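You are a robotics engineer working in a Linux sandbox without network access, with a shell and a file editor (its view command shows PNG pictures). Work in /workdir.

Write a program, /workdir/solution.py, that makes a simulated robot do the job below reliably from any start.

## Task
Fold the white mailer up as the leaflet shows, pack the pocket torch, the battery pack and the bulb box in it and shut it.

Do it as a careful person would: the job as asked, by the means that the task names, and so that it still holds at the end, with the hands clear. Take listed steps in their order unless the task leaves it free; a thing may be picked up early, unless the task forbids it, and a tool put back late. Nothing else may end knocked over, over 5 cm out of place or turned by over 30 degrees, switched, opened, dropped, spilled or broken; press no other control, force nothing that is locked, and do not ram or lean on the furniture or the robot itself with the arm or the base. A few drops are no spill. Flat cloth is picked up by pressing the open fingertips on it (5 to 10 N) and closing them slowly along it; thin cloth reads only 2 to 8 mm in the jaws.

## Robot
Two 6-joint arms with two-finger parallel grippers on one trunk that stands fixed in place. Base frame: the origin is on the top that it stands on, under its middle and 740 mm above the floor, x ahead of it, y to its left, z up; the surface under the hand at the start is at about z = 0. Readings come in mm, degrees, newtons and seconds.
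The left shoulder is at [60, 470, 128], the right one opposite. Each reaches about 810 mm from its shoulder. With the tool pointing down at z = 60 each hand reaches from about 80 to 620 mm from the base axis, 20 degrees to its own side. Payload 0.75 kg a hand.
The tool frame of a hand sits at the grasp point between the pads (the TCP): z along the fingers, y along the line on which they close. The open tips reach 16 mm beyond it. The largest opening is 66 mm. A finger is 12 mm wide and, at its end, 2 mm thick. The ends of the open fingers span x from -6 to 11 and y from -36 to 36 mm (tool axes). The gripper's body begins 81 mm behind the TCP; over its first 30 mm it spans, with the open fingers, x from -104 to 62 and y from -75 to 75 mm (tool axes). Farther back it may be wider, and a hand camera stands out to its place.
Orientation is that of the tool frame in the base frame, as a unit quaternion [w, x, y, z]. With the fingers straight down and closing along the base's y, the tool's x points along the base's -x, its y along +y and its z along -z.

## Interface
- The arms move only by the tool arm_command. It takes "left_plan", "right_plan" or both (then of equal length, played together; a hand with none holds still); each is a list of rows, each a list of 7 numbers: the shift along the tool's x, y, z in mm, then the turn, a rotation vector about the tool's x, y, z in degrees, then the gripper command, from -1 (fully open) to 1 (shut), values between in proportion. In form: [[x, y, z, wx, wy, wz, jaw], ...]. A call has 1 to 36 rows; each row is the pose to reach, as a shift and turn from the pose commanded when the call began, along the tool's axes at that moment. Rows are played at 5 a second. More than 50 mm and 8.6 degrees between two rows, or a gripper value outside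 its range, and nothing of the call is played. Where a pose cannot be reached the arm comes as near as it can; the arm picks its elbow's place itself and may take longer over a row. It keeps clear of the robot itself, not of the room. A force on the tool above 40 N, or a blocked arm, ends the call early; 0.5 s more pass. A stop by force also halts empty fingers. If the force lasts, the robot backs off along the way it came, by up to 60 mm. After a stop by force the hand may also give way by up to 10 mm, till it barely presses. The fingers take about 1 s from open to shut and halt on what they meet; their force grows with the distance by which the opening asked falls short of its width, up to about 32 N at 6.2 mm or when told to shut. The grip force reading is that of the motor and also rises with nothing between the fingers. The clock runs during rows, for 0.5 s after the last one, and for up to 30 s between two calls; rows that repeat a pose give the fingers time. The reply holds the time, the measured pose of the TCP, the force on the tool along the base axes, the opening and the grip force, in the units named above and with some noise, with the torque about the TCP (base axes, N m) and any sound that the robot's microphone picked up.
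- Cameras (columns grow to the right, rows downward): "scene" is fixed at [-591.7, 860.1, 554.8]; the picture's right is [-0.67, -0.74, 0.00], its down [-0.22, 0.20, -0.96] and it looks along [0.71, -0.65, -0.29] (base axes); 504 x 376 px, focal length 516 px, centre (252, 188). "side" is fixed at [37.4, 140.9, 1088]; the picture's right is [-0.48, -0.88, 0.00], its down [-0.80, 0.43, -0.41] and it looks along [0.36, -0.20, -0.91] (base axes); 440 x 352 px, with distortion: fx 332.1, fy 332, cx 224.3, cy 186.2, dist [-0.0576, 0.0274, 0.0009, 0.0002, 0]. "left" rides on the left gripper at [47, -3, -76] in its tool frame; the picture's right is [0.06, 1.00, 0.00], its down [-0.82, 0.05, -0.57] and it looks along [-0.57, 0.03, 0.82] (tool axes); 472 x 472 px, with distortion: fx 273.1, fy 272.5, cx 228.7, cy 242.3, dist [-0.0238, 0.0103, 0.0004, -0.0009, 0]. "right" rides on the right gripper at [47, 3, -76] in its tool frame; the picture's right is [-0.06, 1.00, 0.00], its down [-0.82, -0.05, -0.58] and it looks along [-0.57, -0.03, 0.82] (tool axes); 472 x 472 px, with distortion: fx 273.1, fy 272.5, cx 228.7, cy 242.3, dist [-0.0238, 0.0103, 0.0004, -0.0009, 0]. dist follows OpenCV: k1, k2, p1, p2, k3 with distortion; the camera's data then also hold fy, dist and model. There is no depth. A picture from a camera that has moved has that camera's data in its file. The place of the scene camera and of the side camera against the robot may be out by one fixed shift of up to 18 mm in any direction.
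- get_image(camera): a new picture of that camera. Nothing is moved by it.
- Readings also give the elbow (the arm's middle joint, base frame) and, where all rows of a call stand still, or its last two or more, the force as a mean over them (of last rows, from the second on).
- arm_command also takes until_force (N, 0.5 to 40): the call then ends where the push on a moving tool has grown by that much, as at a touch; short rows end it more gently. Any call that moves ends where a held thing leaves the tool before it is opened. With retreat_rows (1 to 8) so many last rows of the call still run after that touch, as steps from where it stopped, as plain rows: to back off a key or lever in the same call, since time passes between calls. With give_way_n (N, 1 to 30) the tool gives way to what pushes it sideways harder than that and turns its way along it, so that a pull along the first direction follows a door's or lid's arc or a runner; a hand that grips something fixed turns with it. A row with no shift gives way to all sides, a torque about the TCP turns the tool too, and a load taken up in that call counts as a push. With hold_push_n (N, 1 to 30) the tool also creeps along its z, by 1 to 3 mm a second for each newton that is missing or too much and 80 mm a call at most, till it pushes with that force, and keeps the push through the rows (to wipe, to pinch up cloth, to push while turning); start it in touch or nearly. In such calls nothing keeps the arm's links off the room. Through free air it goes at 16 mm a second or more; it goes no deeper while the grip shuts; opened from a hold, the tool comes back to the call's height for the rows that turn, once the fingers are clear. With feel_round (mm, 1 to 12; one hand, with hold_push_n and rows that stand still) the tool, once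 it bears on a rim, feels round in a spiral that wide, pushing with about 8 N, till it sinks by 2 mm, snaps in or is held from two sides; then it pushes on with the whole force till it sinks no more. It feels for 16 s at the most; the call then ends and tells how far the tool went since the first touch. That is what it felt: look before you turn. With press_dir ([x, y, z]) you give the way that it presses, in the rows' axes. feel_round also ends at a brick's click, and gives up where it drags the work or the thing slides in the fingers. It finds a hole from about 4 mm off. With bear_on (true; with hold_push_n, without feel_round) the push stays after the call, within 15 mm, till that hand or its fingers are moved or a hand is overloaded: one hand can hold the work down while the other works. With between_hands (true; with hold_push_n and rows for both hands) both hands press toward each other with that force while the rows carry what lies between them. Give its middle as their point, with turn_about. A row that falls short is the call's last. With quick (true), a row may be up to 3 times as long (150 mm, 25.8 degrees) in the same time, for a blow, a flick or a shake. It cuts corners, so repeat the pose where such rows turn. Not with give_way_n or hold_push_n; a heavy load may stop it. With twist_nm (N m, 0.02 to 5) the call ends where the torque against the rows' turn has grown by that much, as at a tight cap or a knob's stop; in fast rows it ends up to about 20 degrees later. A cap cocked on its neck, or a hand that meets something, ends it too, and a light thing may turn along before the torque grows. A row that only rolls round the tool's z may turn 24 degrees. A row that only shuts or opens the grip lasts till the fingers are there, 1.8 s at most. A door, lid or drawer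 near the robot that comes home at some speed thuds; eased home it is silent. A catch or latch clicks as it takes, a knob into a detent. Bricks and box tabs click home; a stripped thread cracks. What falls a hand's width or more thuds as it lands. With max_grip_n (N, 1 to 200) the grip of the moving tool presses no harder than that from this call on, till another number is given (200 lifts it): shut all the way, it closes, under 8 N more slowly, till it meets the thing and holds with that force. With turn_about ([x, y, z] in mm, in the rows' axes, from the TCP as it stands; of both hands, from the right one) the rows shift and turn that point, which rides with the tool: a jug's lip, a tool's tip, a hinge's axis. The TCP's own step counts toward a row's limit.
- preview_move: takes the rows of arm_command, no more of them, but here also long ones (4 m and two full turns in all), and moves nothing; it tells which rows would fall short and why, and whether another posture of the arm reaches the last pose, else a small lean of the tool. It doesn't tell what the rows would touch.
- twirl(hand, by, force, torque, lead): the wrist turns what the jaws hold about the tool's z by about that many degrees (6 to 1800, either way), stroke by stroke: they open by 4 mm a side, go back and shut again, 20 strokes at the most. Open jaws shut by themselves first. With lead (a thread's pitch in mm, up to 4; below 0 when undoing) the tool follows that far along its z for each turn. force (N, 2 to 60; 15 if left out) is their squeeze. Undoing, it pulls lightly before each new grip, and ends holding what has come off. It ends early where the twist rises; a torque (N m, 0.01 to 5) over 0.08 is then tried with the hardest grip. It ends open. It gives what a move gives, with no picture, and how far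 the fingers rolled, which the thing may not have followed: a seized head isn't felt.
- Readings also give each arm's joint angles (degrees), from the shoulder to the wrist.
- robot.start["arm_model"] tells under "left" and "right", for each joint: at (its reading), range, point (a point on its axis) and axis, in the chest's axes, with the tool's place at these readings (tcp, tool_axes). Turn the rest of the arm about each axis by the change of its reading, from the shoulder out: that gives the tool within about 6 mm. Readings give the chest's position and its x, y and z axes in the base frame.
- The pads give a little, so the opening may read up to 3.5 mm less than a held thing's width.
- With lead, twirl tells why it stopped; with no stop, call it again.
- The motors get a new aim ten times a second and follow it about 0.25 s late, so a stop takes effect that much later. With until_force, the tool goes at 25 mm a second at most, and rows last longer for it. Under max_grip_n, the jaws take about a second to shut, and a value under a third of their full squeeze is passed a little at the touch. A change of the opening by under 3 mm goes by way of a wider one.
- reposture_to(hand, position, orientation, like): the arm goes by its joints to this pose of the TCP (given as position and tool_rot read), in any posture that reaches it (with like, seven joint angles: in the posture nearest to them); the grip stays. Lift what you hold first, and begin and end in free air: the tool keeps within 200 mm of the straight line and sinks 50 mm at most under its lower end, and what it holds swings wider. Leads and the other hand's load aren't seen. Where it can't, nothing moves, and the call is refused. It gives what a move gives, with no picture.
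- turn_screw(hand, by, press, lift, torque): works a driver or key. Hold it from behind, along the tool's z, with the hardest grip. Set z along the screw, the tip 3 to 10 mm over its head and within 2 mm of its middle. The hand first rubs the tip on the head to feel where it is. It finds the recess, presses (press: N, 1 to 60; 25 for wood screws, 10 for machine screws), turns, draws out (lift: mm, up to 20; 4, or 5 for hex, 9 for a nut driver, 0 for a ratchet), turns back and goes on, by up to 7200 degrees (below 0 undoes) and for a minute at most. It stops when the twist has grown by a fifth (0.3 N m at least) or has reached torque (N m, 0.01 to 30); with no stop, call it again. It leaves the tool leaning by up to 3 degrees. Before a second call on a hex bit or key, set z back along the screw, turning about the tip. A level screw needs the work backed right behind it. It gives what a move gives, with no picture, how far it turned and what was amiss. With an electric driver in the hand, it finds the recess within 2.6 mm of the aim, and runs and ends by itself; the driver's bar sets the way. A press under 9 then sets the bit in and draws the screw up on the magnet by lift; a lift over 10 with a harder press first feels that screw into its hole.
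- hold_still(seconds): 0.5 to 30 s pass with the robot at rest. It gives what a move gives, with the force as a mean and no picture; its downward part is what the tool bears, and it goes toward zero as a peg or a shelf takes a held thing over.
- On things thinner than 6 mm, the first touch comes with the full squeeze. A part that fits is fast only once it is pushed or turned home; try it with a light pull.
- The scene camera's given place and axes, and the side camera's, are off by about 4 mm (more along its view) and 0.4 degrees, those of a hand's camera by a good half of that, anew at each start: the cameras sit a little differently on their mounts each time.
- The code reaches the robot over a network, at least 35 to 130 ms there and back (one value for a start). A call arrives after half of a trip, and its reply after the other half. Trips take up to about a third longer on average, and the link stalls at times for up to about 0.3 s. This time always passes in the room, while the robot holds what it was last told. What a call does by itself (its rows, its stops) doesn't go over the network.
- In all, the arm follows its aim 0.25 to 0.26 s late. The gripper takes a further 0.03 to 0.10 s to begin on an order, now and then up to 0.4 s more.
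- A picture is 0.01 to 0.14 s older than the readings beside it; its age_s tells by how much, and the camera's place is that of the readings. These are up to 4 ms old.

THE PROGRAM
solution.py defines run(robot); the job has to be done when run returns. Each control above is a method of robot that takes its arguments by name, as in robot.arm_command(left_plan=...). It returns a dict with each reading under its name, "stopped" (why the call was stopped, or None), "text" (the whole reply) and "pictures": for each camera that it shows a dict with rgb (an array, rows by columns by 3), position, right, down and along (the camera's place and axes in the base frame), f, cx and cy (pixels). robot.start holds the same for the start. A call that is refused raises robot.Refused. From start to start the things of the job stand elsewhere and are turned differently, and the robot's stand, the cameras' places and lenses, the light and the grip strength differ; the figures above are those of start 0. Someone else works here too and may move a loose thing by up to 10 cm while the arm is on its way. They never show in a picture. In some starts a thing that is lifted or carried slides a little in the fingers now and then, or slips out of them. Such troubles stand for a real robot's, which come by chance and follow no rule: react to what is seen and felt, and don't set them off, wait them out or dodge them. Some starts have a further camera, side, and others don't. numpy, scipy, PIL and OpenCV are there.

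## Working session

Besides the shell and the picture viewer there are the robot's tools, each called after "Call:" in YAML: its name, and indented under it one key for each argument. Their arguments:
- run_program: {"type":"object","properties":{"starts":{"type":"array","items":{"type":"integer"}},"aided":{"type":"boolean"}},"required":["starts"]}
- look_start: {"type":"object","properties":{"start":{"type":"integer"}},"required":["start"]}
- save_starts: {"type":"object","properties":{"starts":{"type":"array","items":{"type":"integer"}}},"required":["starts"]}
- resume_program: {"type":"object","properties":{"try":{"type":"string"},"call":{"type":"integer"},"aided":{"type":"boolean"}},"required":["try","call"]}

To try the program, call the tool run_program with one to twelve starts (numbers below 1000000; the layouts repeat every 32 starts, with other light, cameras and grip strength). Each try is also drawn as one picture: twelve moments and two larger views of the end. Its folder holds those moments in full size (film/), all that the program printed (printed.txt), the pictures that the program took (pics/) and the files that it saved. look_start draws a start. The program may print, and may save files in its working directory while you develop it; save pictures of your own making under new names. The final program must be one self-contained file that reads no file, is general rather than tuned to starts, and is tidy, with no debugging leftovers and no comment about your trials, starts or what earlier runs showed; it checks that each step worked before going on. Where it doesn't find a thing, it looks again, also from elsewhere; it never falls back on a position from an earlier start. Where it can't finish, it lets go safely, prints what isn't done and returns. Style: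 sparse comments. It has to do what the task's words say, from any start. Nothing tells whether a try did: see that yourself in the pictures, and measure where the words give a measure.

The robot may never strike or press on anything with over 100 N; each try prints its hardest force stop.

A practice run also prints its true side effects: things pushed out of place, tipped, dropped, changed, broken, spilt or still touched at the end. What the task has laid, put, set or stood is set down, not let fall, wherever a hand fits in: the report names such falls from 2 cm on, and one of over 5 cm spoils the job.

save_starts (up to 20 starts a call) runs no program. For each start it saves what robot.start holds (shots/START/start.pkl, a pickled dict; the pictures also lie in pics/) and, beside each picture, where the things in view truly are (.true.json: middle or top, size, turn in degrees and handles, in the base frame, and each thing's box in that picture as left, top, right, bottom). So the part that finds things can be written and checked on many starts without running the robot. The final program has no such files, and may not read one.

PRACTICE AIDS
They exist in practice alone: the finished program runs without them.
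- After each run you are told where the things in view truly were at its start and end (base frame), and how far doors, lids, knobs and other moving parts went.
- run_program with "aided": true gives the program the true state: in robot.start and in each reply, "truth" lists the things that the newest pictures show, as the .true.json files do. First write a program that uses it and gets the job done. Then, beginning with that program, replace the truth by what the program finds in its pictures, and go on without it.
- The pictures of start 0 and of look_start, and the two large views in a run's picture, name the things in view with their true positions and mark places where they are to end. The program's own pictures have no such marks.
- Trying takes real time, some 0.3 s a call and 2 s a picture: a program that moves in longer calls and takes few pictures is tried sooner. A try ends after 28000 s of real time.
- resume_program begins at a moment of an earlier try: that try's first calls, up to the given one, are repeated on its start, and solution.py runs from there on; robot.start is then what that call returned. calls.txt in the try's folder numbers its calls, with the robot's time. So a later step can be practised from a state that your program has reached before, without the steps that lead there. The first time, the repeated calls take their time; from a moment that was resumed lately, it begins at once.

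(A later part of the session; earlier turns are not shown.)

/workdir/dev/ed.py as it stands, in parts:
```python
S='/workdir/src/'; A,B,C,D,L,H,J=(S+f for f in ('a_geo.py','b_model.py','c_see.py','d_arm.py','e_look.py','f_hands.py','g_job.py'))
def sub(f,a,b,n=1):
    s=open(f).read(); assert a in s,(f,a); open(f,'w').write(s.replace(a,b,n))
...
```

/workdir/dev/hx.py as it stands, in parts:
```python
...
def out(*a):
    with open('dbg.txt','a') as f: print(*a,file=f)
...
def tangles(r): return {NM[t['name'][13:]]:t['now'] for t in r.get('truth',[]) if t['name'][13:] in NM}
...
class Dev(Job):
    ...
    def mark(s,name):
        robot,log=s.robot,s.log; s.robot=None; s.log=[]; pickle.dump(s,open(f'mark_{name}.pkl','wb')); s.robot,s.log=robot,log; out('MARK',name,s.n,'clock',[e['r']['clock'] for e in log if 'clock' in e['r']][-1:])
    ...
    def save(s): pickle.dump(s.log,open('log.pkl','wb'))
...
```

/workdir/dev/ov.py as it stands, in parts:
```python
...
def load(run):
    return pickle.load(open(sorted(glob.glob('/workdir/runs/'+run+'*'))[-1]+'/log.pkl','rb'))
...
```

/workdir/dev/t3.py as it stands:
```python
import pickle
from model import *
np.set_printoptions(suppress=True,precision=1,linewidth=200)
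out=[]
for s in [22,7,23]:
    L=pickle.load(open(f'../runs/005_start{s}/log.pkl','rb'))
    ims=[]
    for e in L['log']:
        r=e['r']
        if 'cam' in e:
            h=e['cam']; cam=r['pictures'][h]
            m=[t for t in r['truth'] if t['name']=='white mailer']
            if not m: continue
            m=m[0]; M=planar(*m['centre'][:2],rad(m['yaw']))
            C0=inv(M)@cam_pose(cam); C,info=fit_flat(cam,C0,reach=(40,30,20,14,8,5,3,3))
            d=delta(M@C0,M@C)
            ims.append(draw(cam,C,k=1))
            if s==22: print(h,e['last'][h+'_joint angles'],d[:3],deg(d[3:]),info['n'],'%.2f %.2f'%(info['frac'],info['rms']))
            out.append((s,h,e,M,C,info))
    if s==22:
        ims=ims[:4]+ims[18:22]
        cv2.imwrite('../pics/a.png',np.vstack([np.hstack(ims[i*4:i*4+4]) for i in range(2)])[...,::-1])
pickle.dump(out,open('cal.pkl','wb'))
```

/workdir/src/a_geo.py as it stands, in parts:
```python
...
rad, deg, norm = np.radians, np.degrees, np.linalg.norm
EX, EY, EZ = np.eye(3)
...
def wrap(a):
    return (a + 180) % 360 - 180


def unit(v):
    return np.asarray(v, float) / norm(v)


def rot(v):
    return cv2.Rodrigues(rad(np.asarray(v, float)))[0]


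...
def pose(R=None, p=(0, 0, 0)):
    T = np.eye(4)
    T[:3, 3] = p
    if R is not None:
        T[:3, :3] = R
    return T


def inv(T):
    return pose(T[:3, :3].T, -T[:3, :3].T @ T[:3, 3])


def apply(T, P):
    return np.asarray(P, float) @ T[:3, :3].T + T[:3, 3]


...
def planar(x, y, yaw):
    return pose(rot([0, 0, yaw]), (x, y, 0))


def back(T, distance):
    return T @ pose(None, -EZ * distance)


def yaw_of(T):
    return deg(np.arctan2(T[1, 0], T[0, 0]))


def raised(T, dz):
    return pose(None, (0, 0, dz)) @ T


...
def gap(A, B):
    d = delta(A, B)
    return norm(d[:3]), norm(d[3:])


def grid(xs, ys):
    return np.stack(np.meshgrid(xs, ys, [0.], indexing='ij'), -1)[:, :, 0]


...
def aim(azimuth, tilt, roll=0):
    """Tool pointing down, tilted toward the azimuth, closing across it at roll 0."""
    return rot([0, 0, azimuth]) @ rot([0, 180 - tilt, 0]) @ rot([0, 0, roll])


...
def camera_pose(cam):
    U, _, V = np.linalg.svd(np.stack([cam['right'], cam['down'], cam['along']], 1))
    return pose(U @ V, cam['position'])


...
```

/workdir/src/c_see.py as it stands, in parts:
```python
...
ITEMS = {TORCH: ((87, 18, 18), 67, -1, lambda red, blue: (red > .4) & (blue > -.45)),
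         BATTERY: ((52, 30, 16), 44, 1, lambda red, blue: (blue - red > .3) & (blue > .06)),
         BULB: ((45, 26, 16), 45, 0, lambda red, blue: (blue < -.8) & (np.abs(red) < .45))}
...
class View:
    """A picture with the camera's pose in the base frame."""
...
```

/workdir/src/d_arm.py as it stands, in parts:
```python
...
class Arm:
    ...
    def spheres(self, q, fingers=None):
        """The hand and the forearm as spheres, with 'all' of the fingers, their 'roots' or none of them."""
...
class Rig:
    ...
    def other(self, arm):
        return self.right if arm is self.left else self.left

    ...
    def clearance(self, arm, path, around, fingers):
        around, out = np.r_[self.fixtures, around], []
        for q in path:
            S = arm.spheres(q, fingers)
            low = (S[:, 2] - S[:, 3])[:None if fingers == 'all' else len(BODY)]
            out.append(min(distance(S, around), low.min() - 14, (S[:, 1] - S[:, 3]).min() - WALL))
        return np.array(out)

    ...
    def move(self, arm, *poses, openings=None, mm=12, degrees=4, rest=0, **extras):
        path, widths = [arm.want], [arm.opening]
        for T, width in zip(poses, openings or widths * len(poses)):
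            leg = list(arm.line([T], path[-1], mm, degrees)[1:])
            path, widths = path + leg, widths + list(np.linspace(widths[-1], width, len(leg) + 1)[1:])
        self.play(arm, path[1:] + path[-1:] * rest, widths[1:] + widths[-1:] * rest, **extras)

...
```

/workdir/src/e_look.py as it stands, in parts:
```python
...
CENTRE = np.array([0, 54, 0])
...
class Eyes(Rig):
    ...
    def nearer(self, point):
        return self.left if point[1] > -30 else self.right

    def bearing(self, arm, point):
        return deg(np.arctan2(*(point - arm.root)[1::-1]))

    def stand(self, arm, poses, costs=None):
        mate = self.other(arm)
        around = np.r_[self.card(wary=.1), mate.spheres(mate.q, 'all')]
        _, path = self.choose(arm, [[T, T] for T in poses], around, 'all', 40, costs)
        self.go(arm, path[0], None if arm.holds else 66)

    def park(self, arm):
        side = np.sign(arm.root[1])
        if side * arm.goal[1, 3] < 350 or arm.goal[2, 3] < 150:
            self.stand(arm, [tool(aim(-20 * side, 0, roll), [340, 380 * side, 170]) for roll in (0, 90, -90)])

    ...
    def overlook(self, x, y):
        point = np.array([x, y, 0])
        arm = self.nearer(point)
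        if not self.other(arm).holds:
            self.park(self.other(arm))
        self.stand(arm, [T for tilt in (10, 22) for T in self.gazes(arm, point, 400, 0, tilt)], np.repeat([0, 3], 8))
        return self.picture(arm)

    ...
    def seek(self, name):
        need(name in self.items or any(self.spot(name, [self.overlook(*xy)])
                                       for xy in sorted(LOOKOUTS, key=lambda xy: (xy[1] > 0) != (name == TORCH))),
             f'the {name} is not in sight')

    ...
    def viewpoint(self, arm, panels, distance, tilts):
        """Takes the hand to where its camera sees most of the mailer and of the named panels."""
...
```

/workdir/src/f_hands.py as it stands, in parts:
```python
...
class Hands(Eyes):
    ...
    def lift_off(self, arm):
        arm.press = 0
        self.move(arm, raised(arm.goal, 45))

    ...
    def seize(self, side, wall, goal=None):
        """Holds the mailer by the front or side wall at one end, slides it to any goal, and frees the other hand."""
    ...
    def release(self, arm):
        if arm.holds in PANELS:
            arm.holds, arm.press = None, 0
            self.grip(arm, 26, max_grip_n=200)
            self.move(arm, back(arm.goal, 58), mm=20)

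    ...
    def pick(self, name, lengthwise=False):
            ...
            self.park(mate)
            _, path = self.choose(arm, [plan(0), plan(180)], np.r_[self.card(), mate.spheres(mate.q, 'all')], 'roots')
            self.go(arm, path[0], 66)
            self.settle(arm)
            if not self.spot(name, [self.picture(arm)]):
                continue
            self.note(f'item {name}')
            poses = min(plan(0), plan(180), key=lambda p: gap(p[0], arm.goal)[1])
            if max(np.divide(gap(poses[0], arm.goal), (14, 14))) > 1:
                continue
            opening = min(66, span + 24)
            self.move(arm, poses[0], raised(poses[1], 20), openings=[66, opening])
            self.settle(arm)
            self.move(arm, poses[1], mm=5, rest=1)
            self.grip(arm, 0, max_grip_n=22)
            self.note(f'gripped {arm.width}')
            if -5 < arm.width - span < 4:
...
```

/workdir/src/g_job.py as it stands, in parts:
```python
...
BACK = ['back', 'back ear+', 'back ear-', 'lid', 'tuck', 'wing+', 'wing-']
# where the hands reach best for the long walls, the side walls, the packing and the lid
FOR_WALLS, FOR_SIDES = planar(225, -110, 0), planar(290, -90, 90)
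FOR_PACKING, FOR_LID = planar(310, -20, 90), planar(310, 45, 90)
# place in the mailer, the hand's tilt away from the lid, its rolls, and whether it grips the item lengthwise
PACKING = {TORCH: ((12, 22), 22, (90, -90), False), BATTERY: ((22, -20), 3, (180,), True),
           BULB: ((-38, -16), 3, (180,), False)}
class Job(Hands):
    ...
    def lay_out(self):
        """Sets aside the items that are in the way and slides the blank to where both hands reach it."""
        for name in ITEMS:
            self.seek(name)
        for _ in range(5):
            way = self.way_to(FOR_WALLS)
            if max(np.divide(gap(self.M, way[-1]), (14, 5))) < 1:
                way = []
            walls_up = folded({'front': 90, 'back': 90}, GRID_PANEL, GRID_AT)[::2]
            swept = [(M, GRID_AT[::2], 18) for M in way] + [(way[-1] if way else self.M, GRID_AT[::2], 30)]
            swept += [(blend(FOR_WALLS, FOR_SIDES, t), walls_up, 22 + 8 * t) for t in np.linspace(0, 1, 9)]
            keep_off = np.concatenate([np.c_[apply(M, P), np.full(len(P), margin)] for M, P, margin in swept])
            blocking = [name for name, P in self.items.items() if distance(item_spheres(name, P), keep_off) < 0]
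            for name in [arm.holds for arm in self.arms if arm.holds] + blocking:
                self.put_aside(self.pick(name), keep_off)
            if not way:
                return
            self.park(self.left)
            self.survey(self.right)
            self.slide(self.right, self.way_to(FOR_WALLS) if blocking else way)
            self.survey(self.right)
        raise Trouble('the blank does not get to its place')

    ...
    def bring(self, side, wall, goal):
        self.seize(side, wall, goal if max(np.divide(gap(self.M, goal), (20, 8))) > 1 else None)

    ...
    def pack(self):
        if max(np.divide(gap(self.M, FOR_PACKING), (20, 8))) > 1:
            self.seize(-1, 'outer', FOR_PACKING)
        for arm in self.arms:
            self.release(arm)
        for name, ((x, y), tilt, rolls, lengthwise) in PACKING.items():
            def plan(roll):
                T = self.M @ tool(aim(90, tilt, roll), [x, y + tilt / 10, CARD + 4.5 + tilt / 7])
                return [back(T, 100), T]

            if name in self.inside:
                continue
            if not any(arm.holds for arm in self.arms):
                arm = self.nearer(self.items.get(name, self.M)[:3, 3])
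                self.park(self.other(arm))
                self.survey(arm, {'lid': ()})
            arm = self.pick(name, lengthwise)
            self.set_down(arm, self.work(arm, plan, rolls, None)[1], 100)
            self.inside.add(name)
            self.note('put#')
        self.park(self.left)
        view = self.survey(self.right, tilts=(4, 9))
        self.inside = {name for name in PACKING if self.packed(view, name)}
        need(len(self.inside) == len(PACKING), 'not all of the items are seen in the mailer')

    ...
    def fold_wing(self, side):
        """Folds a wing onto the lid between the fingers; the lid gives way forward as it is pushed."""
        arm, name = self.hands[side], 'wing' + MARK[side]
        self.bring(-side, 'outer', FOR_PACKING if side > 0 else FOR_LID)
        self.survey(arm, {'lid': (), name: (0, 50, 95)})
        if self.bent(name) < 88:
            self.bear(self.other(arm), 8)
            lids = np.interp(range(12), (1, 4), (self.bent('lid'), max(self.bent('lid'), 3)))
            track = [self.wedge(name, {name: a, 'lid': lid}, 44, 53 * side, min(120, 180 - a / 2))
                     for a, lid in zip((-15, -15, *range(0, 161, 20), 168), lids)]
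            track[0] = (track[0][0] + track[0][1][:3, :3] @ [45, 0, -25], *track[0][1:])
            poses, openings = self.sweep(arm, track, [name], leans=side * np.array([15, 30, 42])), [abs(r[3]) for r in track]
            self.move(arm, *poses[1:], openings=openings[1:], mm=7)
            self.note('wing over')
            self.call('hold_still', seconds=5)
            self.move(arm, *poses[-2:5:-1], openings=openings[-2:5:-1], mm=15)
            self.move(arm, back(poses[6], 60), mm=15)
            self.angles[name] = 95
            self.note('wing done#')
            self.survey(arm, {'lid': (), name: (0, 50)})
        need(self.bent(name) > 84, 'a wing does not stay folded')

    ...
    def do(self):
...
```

```bash
cd /workdir; cat dev/hx.py dev/fk.py dev/sol.py dev/build.py mk.sh dev/ed.py dev/sheet.py
```

```text
from sol import *
import pickle,glob,time,os
np.set_printoptions(suppress=True,precision=1,linewidth=250)
NM={'front wall':'front','back wall':'back','lid':'lid','tuck flap':'tuck'}
for a,t in (('left','-'),('right','+')):
    NM.update({f'{a} back ear':'back ear'+t,f'{a} front ear':'front ear'+t,f'{a} lid wing':'wing'+t,f'{a} outer wall':'outer'+t,f'{a} wall top':'rim'+t,f'{a} inner wall':'inner'+t})
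def SH(n): return n.replace('back ear','be').replace('front ear','fe').replace('outer','o').replace('inner','i').replace('rim','r').replace('wing','w')
def S(v): return '('+','.join(str(int(round(x))) for x in v)+')'
def out(*a):
    with open('dbg.txt','a') as f: print(*a,file=f)
def truth(r,name='white mailer'):
    t=[t for t in r.get('truth',[]) if t['name']==name]; return t[0] if t else None
def tangles(r): return {NM[t['name'][13:]]:t['now'] for t in r.get('truth',[]) if t['name'][13:] in NM}
def tpose(r,name='white mailer'):
    m=truth(r,name); return planar(*m['centre'][:2],m['yaw']) if m else None
class Dev(Job):
    def __init__(s,robot):
        s.log=[]; s.n=0; s.ta={}; s.shown={}; s.last=None; s.tag=''; super().__init__(robot)
    def call(s,name,**k):
        r=super().call(name,**k); s.n+=1; s.ta.update(tangles(r))
        if 'hand' in k: s.last=k['hand']
        for h in ('left','right'):
            if h+'_plan' in k: s.last=h
        s.log.append(dict(n=s.n,name=name,args=k if name!='arm_command' else None,r=r,M=s.M,ang=dict(s.angles),ta=dict(s.ta),tag=s.tag,arms={a.name:dict(q=a.q,want=a.want,off=a.offset,X=a.mount,X0=a.given_mount,T=a.at,width=a.width) for a in s.arms}))
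        t=r.get('text','')
        snd=[l for l in t.split('\n') if any(w in l for w in ('sound','heard','click','thud','short by','out of reach'))]
        if r.get('stopped') or snd: out(f'  {s.n} !!',r.get('stopped') or '',*[l[:150] for l in snd])
        return r
    def note(s,what):
        s.tag=what.strip('#')
        if what.endswith('#'): s.call('get_image',camera=getattr(s,'cam','scene'))
        r=s.log[-1]['r'] if s.log else {}; o=f'{s.n:3d} {s.tag}:'
        if getattr(s,'quiet',None) and what.startswith(s.quiet): return
        for k,v in sorted(s.ta.items()):
            if abs(v-s.shown.get(k,0))>1.5: o+=f' {SH(k)}={v:.0f}'; s.shown[k]=v
        m=truth(r)
        if m and s.M is not None: o+=f" M{S([*apply(inv(s.M),m['centre'])[:2],wrap(m['yaw']-yaw_of(s.M))])}"+(f" t{m['tilt']}" if m['tilt'] else '')
        if s.last and s.M is not None and not what.startswith(('look','work','view','cal')):
            a=getattr(s,s.last); I=inv(s.M); o+=f' {a.name[0]}{S(apply(I@a.at,[4,0,16]))} e{S(I[:3,:3]@(a.at-a.goal)[:3,3])} F{S(I[:3,:3]@a.force)}'
        out(o)
    def mark(s,name):
        robot,log=s.robot,s.log; s.robot=None; s.log=[]; pickle.dump(s,open(f'mark_{name}.pkl','wb')); s.robot,s.log=robot,log; out('MARK',name,s.n,'clock',[e['r']['clock'] for e in log if 'clock' in e['r']][-1:])
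    def choose(s,arm,options,around=None,fingers=None,limit=60,costs=None):
        s.cost=99
        try: return super().choose(arm,options,around,fingers,limit,costs)
        finally:
            if s.cost>float(os.environ.get('WHY',999)):
                m=s.other(arm); A=np.r_[s.fixtures,m.spheres(m.q,'all') if around is None else around]; I=inv(s.M); rows=[]
                for k,poses in enumerate(options):
                    for q in arm.postures(poses[0])[0]:
                        try: p=arm.line(poses,q-arm.offset,25,8)
                        except Trouble as e: rows.append((999,f'      {k} {e} q{S(q)}')); continue
                        c=s.clearance(arm,p,A,fingers); i=c.argmin(); P=arm.spheres(p[i],fingers); D=cdist(P[:,:3],A[:,:3])-P[:,3:]-A[:,3]; a,b=np.unravel_index(D.argmin(),D.shape)
                        f=np.abs(np.diff(p,axis=0)).max(); ro=min(map(arm.room,p)); q5=np.abs(p[:,4]).min()
                        rows.append((max(0,f-14)+max(0,10-ro)+max(0,14-q5)+1.5*max(0,20-c.min()),f'      {k} fast {f:.0f} room {ro:.0f} q5 {q5:.0f} clear {c.min():.0f} at {i}/{len(p)} sph{a} {D.min():.0f} vs {S(apply(I,A[b,:3]))} q{S(p[0])}'))
                for r in sorted(rows)[:int(os.environ.get('TOP',3))]: out(r[1])
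    def sync(s): s.angles.update(s.ta)
    def save(s): pickle.dump(s.log,open('log.pkl','wb'))
def restore(robot,run,name):
    j=pickle.load(open(glob.glob(f'/workdir/runs/{run}*/mark_{name}.pkl')[0],'rb')); j.robot=robot; j.clicks=0
    j.call('hold_still',seconds=.5)
    for a in j.arms: a.sent=None; a.press=getattr(a,'press',0)
    return j
import sys,importlib,json
from hx import *
import hx
class Fake:
    class Refused(Exception): pass
    def __init__(s,n):
        s.start=pickle.load(open(f'/workdir/shots/{n}/start.pkl','rb')); s.start['truth']=json.load(open(f'/workdir/shots/{n}/pics/000_side.true.json'))['things']; s.t=0
def call(s,name,**k):
    f=s.robot; s.n+=1
    if name=='arm_command': f.t+=.6+.2*len(k.get('left_plan',k.get('right_plan')))
    if name=='reposture_to': f.t+=2
    for h in ('left','right'):
        if h+'_plan' in k or k.get('hand')==h: s.last=h
    for a in s.arms: a.q=a.want
    if s.last:
        a=getattr(s,s.last); m=s.other(a); c=s.clearance(a,[a.q],m.spheres(m.q,'all'),None)[0]
        if c<0: print('   close',s.n,a.name,round(c))
    r=dict(text='',stopped=None,clock=f.t); s.log.append(dict(r=r)); return r
if __name__=='__main__':
    os.chdir('/tmp'); Dev.call=call; hx.out=print
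    def look(s,*a,**k): s.n+=1
    Dev.look=look; Dev.measure=lambda s,a,n,g:s.angles.update({n:g[-1]}) or g[-1]; Dev.calibrate=lambda s,a:[s.park(x) for x in a]; Dev.save=Dev.sync=lambda s:None; Dev.quiet=tuple(sys.argv[3].split(',')) if len(sys.argv)>3 else None
    f=Fake(int(sys.argv[2])); t=time.time(); importlib.import_module(sys.argv[1]).run(f); print('time',round(f.t),'cpu',round(time.time()-t))
from build import source
open('/tmp/sol_all.py','w').write(source()); exec(compile(source(),'/tmp/sol_all.py','exec'))
import glob
def source(): return ''.join(open(f).read() for f in sorted(glob.glob('/workdir/src/?_*.py')))
if __name__=='__main__': open('/workdir/solution.py','w').write(source())
#!/bin/bash
cat > /workdir/solution.py <<EOF
import sys; sys.path.insert(0,'/workdir/dev'); sys.dont_write_bytecode=True
from $1 import run
EOF
S='/workdir/src/'; A,B,C,D,L,H,J=(S+f for f in ('a_geo.py','b_model.py','c_see.py','d_arm.py','e_look.py','f_hands.py','g_job.py'))
def sub(f,a,b,n=1):
    s=open(f).read(); assert a in s,(f,a); open(f,'w').write(s.replace(a,b,n))
def span(f,a,b,new):
    s=open(f).read(); i=s.index(a); k=s.index(b,i+1) if b else len(s); open(f,'w').write(s[:i]+new+s[k:])
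import sys
from hx import *
cv2.imwrite('/workdir/pics/a.png',np.zeros((8,8,3),np.uint8))
run=sorted(glob.glob('/workdir/runs/'+sys.argv[1]+'*'))[-1]; L=pickle.load(open(run+'/log.pkl','rb'))
E=[e for e in L if e['name']=='get_image']
sel=eval('E'+sys.argv[2]) if sys.argv[2][0]=='[' else [e for e in E if str(e['n']) in sys.argv[2].split(',')]
w=int(sys.argv[3]) if len(sys.argv)>3 else 400; nc=int(sys.argv[4]) if len(sys.argv)>4 else 4
ims=[]
for e in sel:
    name=e['args']['camera']; cam=e['r']['pictures'][name]; im=cam['rgb']
    if name in('left','right'): im=im[::-1,::-1]
    elif e['M'] is not None:
        c=apply(inv(camera_pose(cam)),apply(e['M'],[0,20,60])); u=project(cam,c); r=int(cam['f']*float(os.environ.get('R',240))/c[2]); im=cv2.getRectSubPix(np.ascontiguousarray(im),(2*r,2*r),tuple(map(float,u)))
    im=cv2.resize(im,(w,w),interpolation=cv2.INTER_CUBIC); cv2.putText(im,f"{e['n']} {name[:2]} {e['tag']}",(4,16),0,.5,(255,0,0),1); ims.append(im)
while len(ims)%nc: ims.append(ims[0]*0)
cv2.imwrite('/workdir/pics/a.png',np.vstack([np.hstack(ims[i:i+nc]) for i in range(0,len(ims),nc)])[...,::-1])
```

```bash
cd /workdir; ls shots | tr '\n' ' '; ls shots/*/pics/000_side.png | wc -l; python3 - <<'E'
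import json
d=json.load(open('/workdir/shots/2/pics/000_scene.true.json'))
for t in d['things']:
    if 'mailer:' not in t['name'][:14]: print(t)
E
cat /tmp/t3.py; nproc; free -g
```

```text
0 1 10 1001 11 12 123456 13 14 15 16 17 18 19 2 20 2002 21 22 23 24 25 26 27 28 29 3 30 31 31337 32 4 4242 5 50003 6 64 7 777777 8 9 999999 42
{'name': 'white mailer', 'centre': [247.0, -228.0, 2.0], 'size': [176.0, 105.0, 3.0], 'yaw': -22.0, 'tilt': 0, 'foot_top_z': [0.0, 3.0], 'box': [209, 207, 308, 233]}
{'name': 'pocket torch', 'centre': [390.0, 185.0, 9.0], 'size': [90.0, 21.0, 18.0], 'yaw': -54.0, 'tilt': 1, 'foot_top_z': [-1.0, 18.0], 'box': [143, 310, 195, 356]}
{'name': 'white mailer inside', 'top': [249.0, -225.0, 3.0], 'size': [132.0, 78.0], 'yaw': -22.0}
{'name': 'battery pack', 'centre': [231.0, -447.0, 8.0], 'size': [52.0, 30.0, 16.0], 'yaw': 1.0, 'tilt': 0, 'foot_top_z': [0.0, 16.0], 'box': [248, 182, 270, 191]}
{'name': 'bulb box', 'centre': [353.0, -453.0, 8.0], 'size': [45.0, 26.0, 16.0], 'yaw': 112.0, 'tilt': 0, 'foot_top_z': [0.0, 16.0], 'box': [200, 181, 217, 193]}
{'name': 'white mailer tuck flap', 'centre': [340.0, -2.0, 2.0], 'handles': [[348.0, 17.0, 2.0]], 'moves': 'turns', 'axis': [0.92, -0.38, 0.0], 'pivot': [330.0, -27.0, 2.0], 'now': -0.0, 'shut_open': [90.0, 0.0], 'box': [167, 256, 262, 283]}
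{'name': 'white mailer lid', 'centre': [311.0, -74.0, 2.0], 'moves': 'turns', 'axis': [0.92, -0.38, 0.0], 'pivot': [291.0, -121.0, 2.0], 'now': -0.0, 'shut_open': [90.0, 0.0], 'box': [175, 234, 281, 270]}
{'name': 'white mailer left lid wing', 'centre': [218.0, -36.0, 2.0], 'handles': [[201.0, -18.0, 2.0]], 'moves': 'turns', 'axis': [0.38, 0.92, 0.0], 'pivot': [239.0, -47.0, 2.0], 'now': 0.0, 'shut_open': [90.0, 0.0], 'box': [266, 245, 306, 268]}
{'name': 'white mailer back wall', 'centre': [279.0, -150.0, 2.0], 'moves': 'turns', 'axis': [0.92, -0.38, 0.0], 'pivot': [267.0, -180.0, 2.0], 'now': -0.0, 'shut_open': [90.0, 0.0], 'box': [197, 223, 294, 246]}
{'name': 'white mailer left back ear', 'centre': [179.0, -111.0, 2.0], 'handles': [[161.0, -108.0, 2.0]], 'moves': 'turns', 'axis': [0.38, 0.92, 0.0], 'pivot': [201.0, -118.0, 2.0], 'now': 0.0, 'shut_open': [90.0, 0.0], 'box': [286, 233, 320, 247]}
{'name': 'white mailer right lid wing', 'centre': [403.0, -112.0, 2.0], 'handles': [[428.0, -112.0, 2.0]], 'moves': 'turns', 'axis': [-0.38, -0.92, 0.0], 'pivot': [381.0, -105.0, 2.0], 'now': 0.0, 'shut_open': [90.0, 0.0], 'box': [155, 234, 200, 255]}
{'name': 'white mailer right front ear', 'centre': [316.0, -346.0, 2.0], 'handles': [[333.0, -349.0, 2.0]], 'moves': 'turns', 'axis': [-0.38, -0.92, 0.0], 'pivot': [294.0, -339.0, 2.0], 'now': -0.0, 'shut_open': [90.0, 0.0], 'box': [210, 198, 238, 207]}
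{'name': 'white mailer right back ear', 'centre': [379.0, -193.0, 2.0], 'handles': [[393.0, -203.0, 2.0]], 'moves': 'turns', 'axis': [-0.38, -0.92, 0.0], 'pivot': [358.0, -182.0, 2.0], 'now': 0.0, 'shut_open': [90.0, 0.0], 'box': [178, 221, 210, 234]}
{'name': 'white mailer right inner wall', 'centre': [422.0, -300.0, 2.0], 'handles': [[444.0, -309.0, 2.0]], 'moves': 'turns', 'axis': [-0.38, -0.92, 0.0], 'pivot': [394.0, -288.0, 2.0], 'now': 0.0, 'shut_open': [90.0, 0.0], 'box': [151, 202, 197, 219]}
{'name': 'white mailer right wall top', 'centre': [391.0, -287.0, 2.0], 'moves': 'turns', 'axis': [-0.38, -0.92, 0.0], 'pivot': [387.0, -286.0, 2.0], 'now': 0.0, 'shut_open': [90.0, 0.0], 'box': [177, 204, 200, 220]}
{'name': 'white mailer right outer wall', 'centre': [358.0, -274.0, 2.0], 'moves': 'turns', 'axis': [-0.38, -0.92, 0.0], 'pivot': [329.0, -262.0, 2.0], 'now': -0.0, 'shut_open': [90.0, 0.0], 'box': [179, 204, 227, 223]}
import sys; sys.path.insert(0,'/workdir/dev')
from hx import *
import json
R={k:[] for k in ITEMS}; t0=time.time(); loc=[]
for s in sorted(map(int,os.listdir('/workdir/shots'))):
    st=pickle.load(open(f'/workdir/shots/{s}/start.pkl','rb'))
    T={t['name']:t for t in json.load(open(f'/workdir/shots/{s}/pics/000_side.true.json'))['things']}
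    for h in ('left','right','side','scene'):
        v=View(st['pictures'][h],camera_pose(st['pictures'][h]))
        if h!='left':
            sc,M=v.locate({},planar(300,-190,0),220,range(0,360,5)); m=T['white mailer']; d=inv(planar(*m['centre'][:2],m['yaw']))@M; loc.append((h,s,sc,norm(d[:2,3]),abs(yaw_of(d))))
        if h=='scene': continue
        vis={t['name']:t for t in json.load(open(f'/workdir/shots/{s}/pics/000_{h}.true.json'))['things']}
        for k in ITEMS:
            F=v.find(k); ok=False
            for e,P in F:
                if k in T and norm(P[:2,3]-T[k]['centre'][:2])<50: ok=True; D=inv(planar(*T[k]['centre'][:2],T[k]['yaw']))@P; R[k].append((h=='side',e,*D[:2,3],yaw_of(D)))
                else: print('false',s,h,k,round(e,2),S(P[:2,3]))
            b=vis.get(k,{}).get('box')
            if not ok and b and h!='side' and min(b)>5 and max(b)<465: print('miss',s,h,k,b)
np.set_printoptions(precision=2)
for k,r in R.items():
    r=np.array(r)
    for side in (0,1): q=r[r[:,0]==side]; print(k,side,len(q),'misfit',np.percentile(q[:,1],[50,100]),'xy',np.median(q[:,2:4],0),'yaw',np.percentile(np.abs(q[:,4] if k!=BULB else (q[:,4]+90)%180-90),[0,10,50,90,100]))
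for h in ('right','side','scene'):
    q=np.array([l[1:] for l in loc if l[0]==h]); print(h,'score',np.percentile(q[:,1],[0,10,50]),'d',np.percentile(q[:,2],[50,90,100]),'yaw',np.percentile(q[:,3],[50,90,100]),[(int(a[0]),round(a[1],2)) for a in q if a[2]>70 or a[3]>15])
print(time.time()-t0)
2
               total        used        free      shared  buff/cache   available
Mem:               3           0           3           0           0           3
Swap:              0           0           0
```

```bash
cd /workdir; python3 - <<'E'
import sys; sys.path.insert(0,'dev')
from ed import *
X='/workdir/dev/hx.py'
sub(X,"        out(o)\n","""        if what.startswith('item'):
            nm=what[5:]; P=s.items.get(nm); t=s.ti.get(nm)
            o=f'{s.n:3d} {s.tag}: '+('none' if P is None else f'{S(P[:2,3])}'+(f" err{S([*apply(inv(P),t['centre'])[:2],wrap(t['yaw']-yaw_of(P))])}" if t else ''))
        if what.startswith(('put','down')):
            o+=' '+' '.join(f"{k[:3]}{S([*apply(inv(s.M),t['centre']),wrap(t['yaw']-yaw_of(s.M)),t['tilt']])}" for k,t in s.ti.items())
        if what.startswith('STEP'):
            o+=f' clock {s.clock:.0f}'
            if s.marks and s.n: s.mark(str(s.n))
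        out(o)
""")
sub(X,"s.tag=''; super()","s.tag=''; s.ti={}; s.clock=0; s.marks=True; super()")
sub(X,"s.ta.update(tangles(r))\n","s.ta.update(tangles(r)); s.clock=r.get('clock',s.clock)\n        s.ti.update({t['name']:t for t in r.get('truth',[]) if t['name'] in ITEMS})\n")
sub(X,"; out('MARK',name,s.n,'clock',[e['r']['clock'] for e in log if 'clock' in e['r']][-1:])","")
sub(X,"    def save(s): pickle.dump(s.log,open('log.pkl','wb'))","""    def save(s):
        for e in s.log:
            if e['name']!='get_image': e['r']={k:v for k,v in e['r'].items() if k!='pictures'}
        pickle.dump(s.log,open('log.pkl','wb'))""")
E
cat > dev/full.py <<'E'
from hx import *
import traceback
def run(robot):
    j=Dev(robot)
    try: j.do()
    except Exception: out(traceback.format_exc()); raise
    finally: j.save()
E
cat > dev/fk.py <<'E'
import sys,importlib,json,traceback
from hx import *
import hx
class Fake:
    class Refused(Exception): pass
    def __init__(s,n):
        s.start=pickle.load(open(f'/workdir/shots/{n}/start.pkl','rb')); s.t=0
        s.T={t['name']:t for c in ('scene','side') for t in json.load(open(f'/workdir/shots/{n}/pics/000_{c}.true.json'))['things']}
class F: good=True; wrong=False; matched=share=bare=0
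class Dry(Dev):
    def call(s,name,**k):
        f=s.robot; s.n+=1
        if name=='arm_command': f.t+=.6+.2*len(k.get('left_plan',k.get('right_plan')))
        if name=='reposture_to': f.t+=2
        if name=='hold_still': f.t+=k['seconds']
        s.clock=f.t
        for h in ('left','right'):
            if h+'_plan' in k or k.get('hand')==h: s.last=h
        for a in s.arms: a.q=a.want; a.width=max(a.opening,getattr(a,'fw',0))
        if s.last:
            a=getattr(s,s.last); m=s.other(a); c=s.clearance(a,[a.q],m.spheres(m.q,'all'),None)[0]
            if c<0: out('   close',s.n,a.name,round(c),s.tag)
        s.clicks=2
        r=dict(text='',stopped=None,clock=f.t); s.log.append(dict(r=r)); return r
    def picture(s,arm): s.n+=1; return View(s.robot.start['pictures']['side'],camera_pose(s.robot.start['pictures']['side']))
    def find_mailer(s):
        m=s.robot.T['white mailer']; s.M=planar(*m['centre'][:2],m['yaw']); s.overlook(*np.clip(apply(s.M,CENTRE)[:2],(200,-330),(420,200)))
        s.real={k:pose(rot(EZ*s.robot.T[k]['yaw']),s.robot.T[k]['centre']) for k in ITEMS}
    def calibrate(s):
        for arm in s.arms[::-1]:
            target=apply(s.M,CENTRE); n=0
            target += unit((arm.root - target) * [1, 1, 0]) * np.clip(norm(arm.root - target) - 520, 0, 130)
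            s.park(s.other(arm))
            for tilt, roll, reach in ((12, 0, 260), (15, 70, 220), (25, 140, 230), (25, -140, 230), (15, -70, 220)):
                turns = [aim(s.bearing(arm, target), tilt + more, roll) for more in (0, 12, -20)]
                try: s.stand(arm, [pose(R, target - R @ apply(arm.mount, EZ * (reach + far))) for R in turns for far in (0, 30)]); n+=1
                except Trouble: continue
            if n<5: out('  CAL only',n,arm.name)
    def spot(s,name,views,limit=.3): s.items[name]=s.real[name]; return True
    def put_aside(s,arm,k):
        n=arm.holds; super().put_aside(arm,k); s.real[n]=s.items[n]
    def look(s,arm): s.n+=1
    def weigh(s,view,places,guesses,slide,reaches):
        f=F(); f.M=s.M; f.angles={**s.angles,**{k:12 for k,v in guesses.items() if v==(12,24)}}; return f
    def survey(s,arm,guesses=None,tilts=(12,27,42)): s.viewpoint(arm,guesses or {},260,tilts); s.n+=1
    def packed(s,v,n): return True
    def grip(s,arm,opening,**k):
        fr=sys._getframe(1); arm.fw=0
        if opening==0 and fr.f_code.co_name=='seize': arm.fw=2.3+2*fr.f_locals['inward']
        if opening==0 and fr.f_code.co_name=='pick': arm.fw=fr.f_locals['span']-1
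        super().grip(arm,opening,**k)
    def recover(s):
        if s.tag.startswith('TROUBLE'): raise SystemError
        super().recover()
def one(n,mute):
    f=Fake(n); t=time.time(); j=Dry(f); j.marks=False; j.quiet=mute
    try: j.do()
    except SystemError: pass
    except Exception: traceback.print_exc()
    out('start',n,'time',round(f.t),'calls',j.n,'cpu',round(time.time()-t))
if __name__=='__main__':
    os.chdir('/tmp'); out=hx.out=lambda *a:print(*a,flush=True)
    for n in eval(sys.argv[1]): one(n,tuple(sys.argv[2].split(',')) if len(sys.argv)>2 else None)
E
cd dev; WHY=22 TOP=1 timeout 500 python3 fk.py '[2]' 'look,over,front done,raised,dwelt,back done,ear,prised,rim,rolled,turn,side done,shut ,wing,tuck'
```

```text
  0 STEP finding the things: clock 0
 21 view leaflet [[610, -485], [595, -410], [575, -335], [560, -260], [540, -185], [530, -110]]:
 21 item pocket torch: (390,185)
 21 item battery pack: (231,-447)
 21 item bulb box: (353,-453)
 21 STEP laying the blank ready: r(147,-127,296) e(0,0,0) F(1,0,0) clock 34
 23 work 3 cost 1:
 28 slid: r(0,54,2) e(0,0,0) F(1,0,0)
 31 STEP the front wall: r(73,-40,108) e(0,0,0) F(1,0,0) clock 48
 33 work -1 cost 2:
 43 work [20 90  0] cost 13:
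 43 work hold (15, 38, -90) 30 180 cost 4:
 62 STEP the back wall: r(-118,38,108) e(0,0,0) F(1,0,0) clock 104
 65 work -1 cost 2:
 75 work [  0 -90   0] cost 4:
 75 work hold (170, 0, 180) 40 0 cost 10:
 86 work [-15 -90   0] cost 14:
At the back wall: the right hand cannot reach [ 404. -116.   65.]
 96 TROUBLE the right hand cannot reach [ 404. -116.   65.]: l(45,144,62) e(0,0,0) F(0,0,0)
start 2 time 177 calls 96 cpu 3
```

```bash
cd /workdir; grep -n "def lift_off" -A5 bak/src_042/*.py; grep -n "def hold" -A18 bak/src_042/*.py; grep -n "FOR_\|planar(2\|planar(3" bak/src_042/*.py dev/x[123].py
```

```text
bak/src_042/e_job.py:89:    def hold(self, arm, work, spots, changes):
bak/src_042/e_job.py-90-        """Presses the mailer down with both fingertips, out of the way of the other hand's work.
bak/src_042/e_job.py-91-
bak/src_042/e_job.py-92-        A spot is (x, y, the way the hand points over the mailer, opening)."""
bak/src_042/e_job.py-93-        mate = self.other(arm)
bak/src_042/e_job.py-94-        around = np.concatenate([self.card(*changes)] + [mate.spheres(q, 'all') for q in [mate.q, *work]])
bak/src_042/e_job.py-95-        options, before = [], arm.opening
bak/src_042/e_job.py-96-        for (x, y, azimuth, arm.opening), tilt, roll in itertools.product(spots, (10, 20, 30, 40), (0, 180)):
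bak/src_042/e_job.py-97-            T = self.M @ tool(aim(azimuth, tilt, roll), [x, y, CARD + 5 * sin(tilt) - 1])
bak/src_042/e_job.py-98-            options.append([raised(T, 25), T])
bak/src_042/e_job.py-99-        k, path = self.choose(arm, options, around, 'roots')
bak/src_042/e_job.py-100-        opening, arm.opening = arm.opening, before
bak/src_042/e_job.py-101-        self.go(arm, path[0], opening)
bak/src_042/e_job.py-102-        self.settle(arm)
bak/src_042/e_job.py-103-        self.move(arm, options[k][1], mm=6)
bak/src_042/e_job.py-104-        self.bear(18, arm)
bak/src_042/e_job.py-105-        self.note(f'hold {spots[k // 8]} {k % 8 // 2 * 10 + 10} {k % 2 * 180} cost {self.cost:.0f}')
bak/src_042/e_job.py-106-
bak/src_042/e_job.py-107-    def let_go(self, arm):
dev/x1.py:6:        j.slide(planar(240,-170,yaw_of(j.M)),{R:(0,0)}); j.survey(R)
dev/x1.py:7:        j.turn(planar(215,-125,0)); j.park(L); j.survey(R); j.mark('placed')
dev/x2.py:11:        j.seize(R,'outer-',18,(15,30,42),planar(310,-20,90)); j.survey(L,{'lid':10,'tuck':10})
dev/x2.py:13:        j.survey(L,{'lid':10,'wing+':10}); j.seize(L,'outer+',-18,(-15,-30,-42),planar(310,45,90)); j.survey(R,{'lid':10,'tuck':10}); j.bend_tuck(R,-1); j.survey(R,{'lid':10,'tuck':10}); j.fold_wing(R,-1); j.release(L); j.stand(L,[tool(aim(-20,0,0),[480,300,260])])
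```

```bash
cd /workdir; python3 - <<'E'
import sys; sys.path.insert(0,'dev')
from ed import *
sub(H,"self.move(arm, raised(arm.goal, 45))","self.move(arm, raised(arm.goal, 25))")
E
cd dev; WHY=22 TOP=1 timeout 500 python3 fk.py '[2]' 'look,over,front done,raised,dwelt,back done,ear,prised,rim,rolled,turn,side done,shut ,wing,tuck' | tail -n +16
```

```text
 75 work hold (170, 0, 180) 40 0 cost 10:
 86 work [-15 -90   0] cost 14:
100 STEP the left ears: r(57,-102,136) e(0,0,0) F(1,0,0) clock 183
102 work [-30   1] cost 7:
108 seized 2.3: r(-25,-52,45) e(0,0,0) F(1,0,0)
110 carried: r(-25,-52,45) e(0,0,0) F(0,-1,0)
112 work [  0 -90   0] cost 17:
120 work [-10 -90   0] cost 14:
130 STEP the right ears: l(70,-69,152) e(0,0,0) F(0,0,0) clock 242
136 work [30  1] cost 2:
142 seized 2.3: l(25,-52,44) e(0,0,0) F(0,0,0)
144 work [ 0 90  0] cost 18:
152 work [10 90  0] cost 14:
162 STEP the right wall: r(-99,14,151) e(0,0,0) F(0,-1,0) clock 298
      0 fast 5 room 46 q5 46 clear 4 at 18/31 sph2 4 vs (-84,-30,60) q(36,2,126,3,51,34)
165 work 1 cost 27:
175 work [ 0 90  0] cost 17:
191 STEP the left wall: r(-85,-20,105) e(0,0,0) F(0,-1,0) clock 358
199 work [15  1] cost 2:
204 seized 8.899999999999999: r(-85,-18,45) e(0,0,0) F(0,-1,0)
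      1 fast 6 room 21 q5 56 clear 2 at 18/31 sph0 2 vs (84,-24,60) q(55,23,95,2,60,55)
206 work -1 cost 29:
216 work [  0 -90   0] cost 16:
231 STEP packing: l(85,-20,105) e(0,0,0) F(0,0,0) clock 428
238 work [30  1] cost 1:
243 seized 8.899999999999999: r(-85,-18,45) e(0,0,0) F(0,-1,0)
245 carried: r(-85,-18,44) e(0,0,0) F(0,-1,0)
253 item pocket torch: (390,185)
256 gripped 17: l(205,-80,3) e(0,0,0) F(0,0,0)
      0 the left hand cannot reach [329.  -4. 118.] q(54,62,11,-160,-118,-28)
At packing: the left hand has no way to work at [292.  -4.  25.]
258 TROUBLE the left hand has no way to work at [292.  -4.  25.]: l(205,-80,49) e(0,0,0) F(0,0,0)
start 2 time 458 calls 258 cpu 8
```

```bash
cd /workdir; python3 - <<'E'
import sys; sys.path.insert(0,'dev')
from ed import *
sub(J,"FOR_PACKING, FOR_LID = planar(310, -20, 90), planar(310, 45, 90)","FOR_PACKING = {'left': planar(290, 20, 90), 'right': planar(290, -50, 90)}\nFOR_WING, FOR_LID = planar(310, -20, 90), planar(310, 45, 90)")
sub(J,"the packing and the lid","the packing, the left wing and the lid")
sub(J,"FOR_PACKING if side > 0","FOR_WING if side > 0")
sub(J,"""        if max(np.divide(gap(self.M, FOR_PACKING), (20, 8))) > 1:
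            self.seize(-1, 'outer', FOR_PACKING)
        for arm in self.arms:
            self.release(arm)
""","")
sub(J,"""            if not any(arm.holds for arm in self.arms):
                arm = self.nearer(self.items.get(name, self.M)[:3, 3])
""","""            if not any(arm.holds in ITEMS for arm in self.arms):
                self.seek(name)
                arm = self.nearer(self.items[name][:3, 3])
                if not alike(self.M, FOR_PACKING[arm.name]):
                    self.seize(-1, 'outer', FOR_PACKING[arm.name])
                self.release(self.right)
""")
sub(J,"goal if max(np.divide(gap(self.M, goal), (20, 8))) > 1 else None","None if alike(self.M, goal) else goal")
sub(J,"if max(np.divide(gap(self.M, way[-1]), (14, 5))) < 1:","if alike(self.M, way[-1], 14, 5):")
sub(H,"if max(np.divide(gap(poses[0], arm.goal), (14, 14))) > 1:","if not alike(poses[0], arm.goal, 14, 14):")
sub(A,"def grid(","def alike(A, B, mm=20, degrees=8):\n    return np.all(np.less(gap(A, B), (mm, degrees)))\n\n\ndef grid(")
sub(J,"return [back(T, 100), T]","return [back(T, 90), T]")
sub(J,"rolls, None)[1], 100)","rolls, None)[1], 90)")
E
cd dev; WHY=22 TOP=1 timeout 500 python3 fk.py '[2]' 'look,over,front done,raised,dwelt,back done,ear,prised,rim,rolled,turn,side done,shut ,wing,tuck' | sed -n '/STEP pack/,$p'
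```

```text
231 STEP packing: l(85,-20,105) e(0,0,0) F(0,0,0) clock 428
238 work [30  1] cost 1:
243 seized 8.899999999999999: r(-85,-18,45) e(0,0,0) F(0,-1,0)
245 carried: r(-85,-18,45) e(0,0,0) F(0,-1,0)
254 item pocket torch: (390,185)
257 gripped 17: l(165,-100,3) e(0,0,0) F(0,0,0)
      1 fast 6 room 26 q5 83 clear 0 at 5/6 sph0 0 vs (12,54,138) q(54,42,51,18,100,-35)
258 work -90 cost 32:
263 down 17: l(12,24,11) e(0,0,0) F(0,0,0) 
267 put: l(12,-10,94) e(0,0,0) F(0,0,0) 
271 work [15  1] cost 2:
276 seized 8.899999999999999: r(-85,-18,45) e(0,0,0) F(0,-1,0)
278 carried: r(-85,-18,45) e(0,0,0) F(0,-1,0)
285 item battery pack: (231,-447)
288 gripped 51: r(-397,59,4) e(0,0,0) F(0,-1,0)
289 work 180 cost 17:
293 down 51: r(22,-20,8) e(0,0,0) F(0,-1,0) 
297 put: r(22,-24,98) e(0,0,0) F(0,-1,0) 
303 item bulb box: (353,-453)
306 gripped 25: r(-403,-63,4) e(0,0,0) F(0,-1,0)
307 work 180 cost 20:
312 down 25: r(-38,-16,8) e(0,0,0) F(0,-1,0) 
316 put: r(-38,-20,98) e(0,0,0) F(0,-1,0) 
320 STEP the left wing: r(-5,-7,186) e(0,0,0) F(0,-1,0) clock 537
322 work [30  1] cost 1:
327 seized 8.899999999999999: r(-85,-18,45) e(0,0,0) F(0,-1,0)
329 carried: r(-85,-18,44) e(0,0,0) F(0,-1,0)
332 work [ 0 90 15] cost 6:
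345 STEP the tuck flap: l(80,-72,144) e(0,0,0) F(0,0,0) clock 576
351 work [-30   1] cost 17:
357 seized 8.899999999999999: l(85,-18,45) e(0,0,0) F(0,0,0)
359 carried: l(85,-18,45) e(0,0,0) F(0,0,0)
361 work [40  1] cost 18:
377 STEP the right wing: r(-32,-103,145) e(0,0,0) F(0,-1,0) clock 623
380 work [  0 -90 -15] cost 8:
395 STEP shutting: r(-79,-73,145) e(0,0,0) F(0,-1,0) clock 656
401 work [  0 -90  30] cost 5:
The mailer is folded, packed and shut.
start 2 time 710 calls 435 cpu 14
```

```bash
cd /workdir; python3 - <<'E'
import sys; sys.path.insert(0,'dev')
from ed import *
sub(J,"((12, 22), 22,","((12, 22), 26,")
sub(J,"tilt / 7]","tilt / 12]")
E
cd dev; export OMP_NUM_THREADS=1 OPENBLAS_NUM_THREADS=1; M='look,over,front done,raised,dwelt,back done,ear,prised,rim,rolled,turn,side done,shut ,wing,tuck,seized,carried,gripped,down,put,STEP the,STEP sh,STEP fi,view'
(timeout 570 python3 fk.py 'range(0,16)' "$M" > /tmp/d0.txt 2>&1 &  timeout 570 python3 fk.py 'range(16,32)' "$M" > /tmp/d1.txt 2>&1; wait); cat /tmp/d0.txt /tmp/d1.txt | grep -v "work\|item\|slid\|STEP\|The mailer is" | cut -c1-160
```

```text
start 0 time 735 calls 451 cpu 16
start 1 time 737 calls 450 cpu 17
start 2 time 709 calls 435 cpu 15
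start 3 time 731 calls 449 cpu 15
start 4 time 738 calls 451 cpu 15
start 5 time 732 calls 449 cpu 15
start 6 time 738 calls 453 cpu 14
start 7 time 758 calls 467 cpu 15
start 8 time 36 calls 23 cpu 0
  CAL only 3 right
start 9 time 43 calls 29 cpu 1
start 10 time 751 calls 460 cpu 16
start 11 time 737 calls 453 cpu 15
  CAL only 3 right
start 12 time 733 calls 450 cpu 14
start 13 time 725 calls 447 cpu 14
start 14 time 754 calls 464 cpu 15
start 15 time 758 calls 467 cpu 14
  CAL only 4 right
start 16 time 748 calls 462 cpu 17
  CAL only 3 right
  CAL only 4 left
start 17 time 747 calls 461 cpu 16
start 18 time 737 calls 452 cpu 16
start 19 time 732 calls 450 cpu 15
  CAL only 4 right
start 20 time 728 calls 440 cpu 16
  CAL only 4 right
start 21 time 773 calls 479 cpu 16
start 22 time 737 calls 452 cpu 14
start 23 time 734 calls 450 cpu 15
start 24 time 735 calls 451 cpu 15
  CAL only 4 right
start 25 time 732 calls 450 cpu 15
start 26 time 757 calls 467 cpu 15
start 27 time 733 calls 451 cpu 15
start 28 time 731 calls 449 cpu 14
start 29 time 753 calls 463 cpu 15
start 30 time 34 calls 22 cpu 0
  CAL only 3 right
start 31 time 732 calls 449 cpu 14
```

```bash
cd /workdir; cat /tmp/d0.txt /tmp/d1.txt | grep -B7 "start \(8\|9\|30\) " | cut -c1-150; cat /tmp/d0.txt /tmp/d1.txt | awk '/^start/{print $2": "s; s=""} /item/&&!/err/{n++} /STEP lay/{on=1} /STEP pack/{on=0} on&&/item/{s=s" "$3$5} on&&/slid/{s=s" slid"}' | cut -c1-150; cat /tmp/d0.txt /tmp/d1.txt | grep "work" | awk '{c=$0; sub(/.*cost /,"",c); if (c+0>30) print}' | head -20
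```

```text
start 7 time 758 calls 467 cpu 15
 22 item pocket torch: (437,149)
 22 item battery pack: (192,-331)
 22 item bulb box: (438,-428)
 22 STEP laying the blank ready: r(-107,-281,296) e(0,0,0) F(0,0,0) clock 36
At laying the blank ready: the right hand has no way to work at [ 194. -334.   20.]
 23 TROUBLE the right hand has no way to work at [ 194. -334.   20.]: r(-107,-281,296) e(0,0,0) F(0,0,0)
start 8 time 36 calls 23 cpu 0
--
 21 item pocket torch: (318,93)
 21 item battery pack: (334,-423)
 21 item bulb box: (426,-396)
 21 STEP laying the blank ready: r(167,-75,297) e(0,0,0) F(0,0,2) clock 34
 24 item pocket torch: (318,93)
At laying the blank ready: the left hand has no way to work at [528. 203.  20.]
 29 TROUBLE the left hand has no way to work at [528. 203.  20.]: l(107,417,48) e(0,0,0) F(0,0,0)
start 9 time 43 calls 29 cpu 1
--
start 29 time 753 calls 463 cpu 15
 21 item pocket torch: (428,126)
 21 item battery pack: (427,-380)
 21 item bulb box: (498,-505)
 21 STEP laying the blank ready: r(217,72,296) e(0,0,0) F(0,1,0) clock 34
At laying the blank ready: the left hand has no way to work at [430. 130.  20.]
 22 TROUBLE the left hand has no way to work at [430. 130.  20.]: r(217,72,296) e(0,0,0) F(0,1,0)
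start 30 time 34 calls 22 cpu 0
0:  pocket(424,51) pocket(495,115) slid
1:  pocket(307,119) pocket(405,190) slid
2:  slid
3:  pocket(383,174) pocket(480,145) slid
4:  pocket(302,99) pocket(405,190) slid
5:  battery(312,-394) battery(300,-470) slid
6:  pocket(173,201) pocket(180,280) slid
7:  pocket(201,99) pocket(75,175) battery(318,-445) battery(270,-485) slid
8: 
9:  pocket(318,93) battery(334,-423) bulb(426,-396) pocket(318,93)
10:  pocket(350,129) battery(421,-399) bulb(429,-521) pocket(350,129) pocket(180,250) slid
11:  pocket(264,122) pocket(135,235) slid
12:  pocket(327,112) pocket(390,205) slid
13:  pocket(317,92) pocket(405,190) slid
14:  pocket(318,127) pocket(390,205) battery(215,-424) battery(240,-500) slid
15:  battery(416,-280) battery(240,-455) bulb(313,-386) bulb(630,-455) slid
16:  pocket(457,69) pocket(465,160) battery(277,-437) battery(240,-485) slid
17:  pocket(275,24) pocket(465,145) battery(374,-396) battery(420,-335) slid
18:  pocket(386,130) pocket(450,220) slid
19:  pocket(292,118) pocket(390,205) slid
20:  slid
21:  pocket(296,142) pocket(405,190) battery(424,-351) battery(480,-410) bulb(308,-428) bulb(270,-500) slid
22:  pocket(409,81) pocket(480,160) slid
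23:  bulb(331,-397) bulb(420,-395) slid
24:  pocket(274,133) pocket(375,205) slid
25:  pocket(350,54) pocket(450,160) slid
26:  pocket(246,139) pocket(210,250) battery(437,-363) battery(510,-350) slid
27:  pocket(382,63) pocket(465,145) slid
28:  pocket(304,148) pocket(420,190) slid
29:  pocket(382,66) pocket(465,145) bulb(460,-293) bulb(450,-365) slid
30: 
31:  pocket(338,85) battery(475,-352) bulb(319,-499) pocket(338,85) pocket(435,175) slid
137 work [ 0 90  0] cost 46:
   close 139 left -1 work [ 0 90  0] cost 46
375 work [-30   1] cost 42:
```

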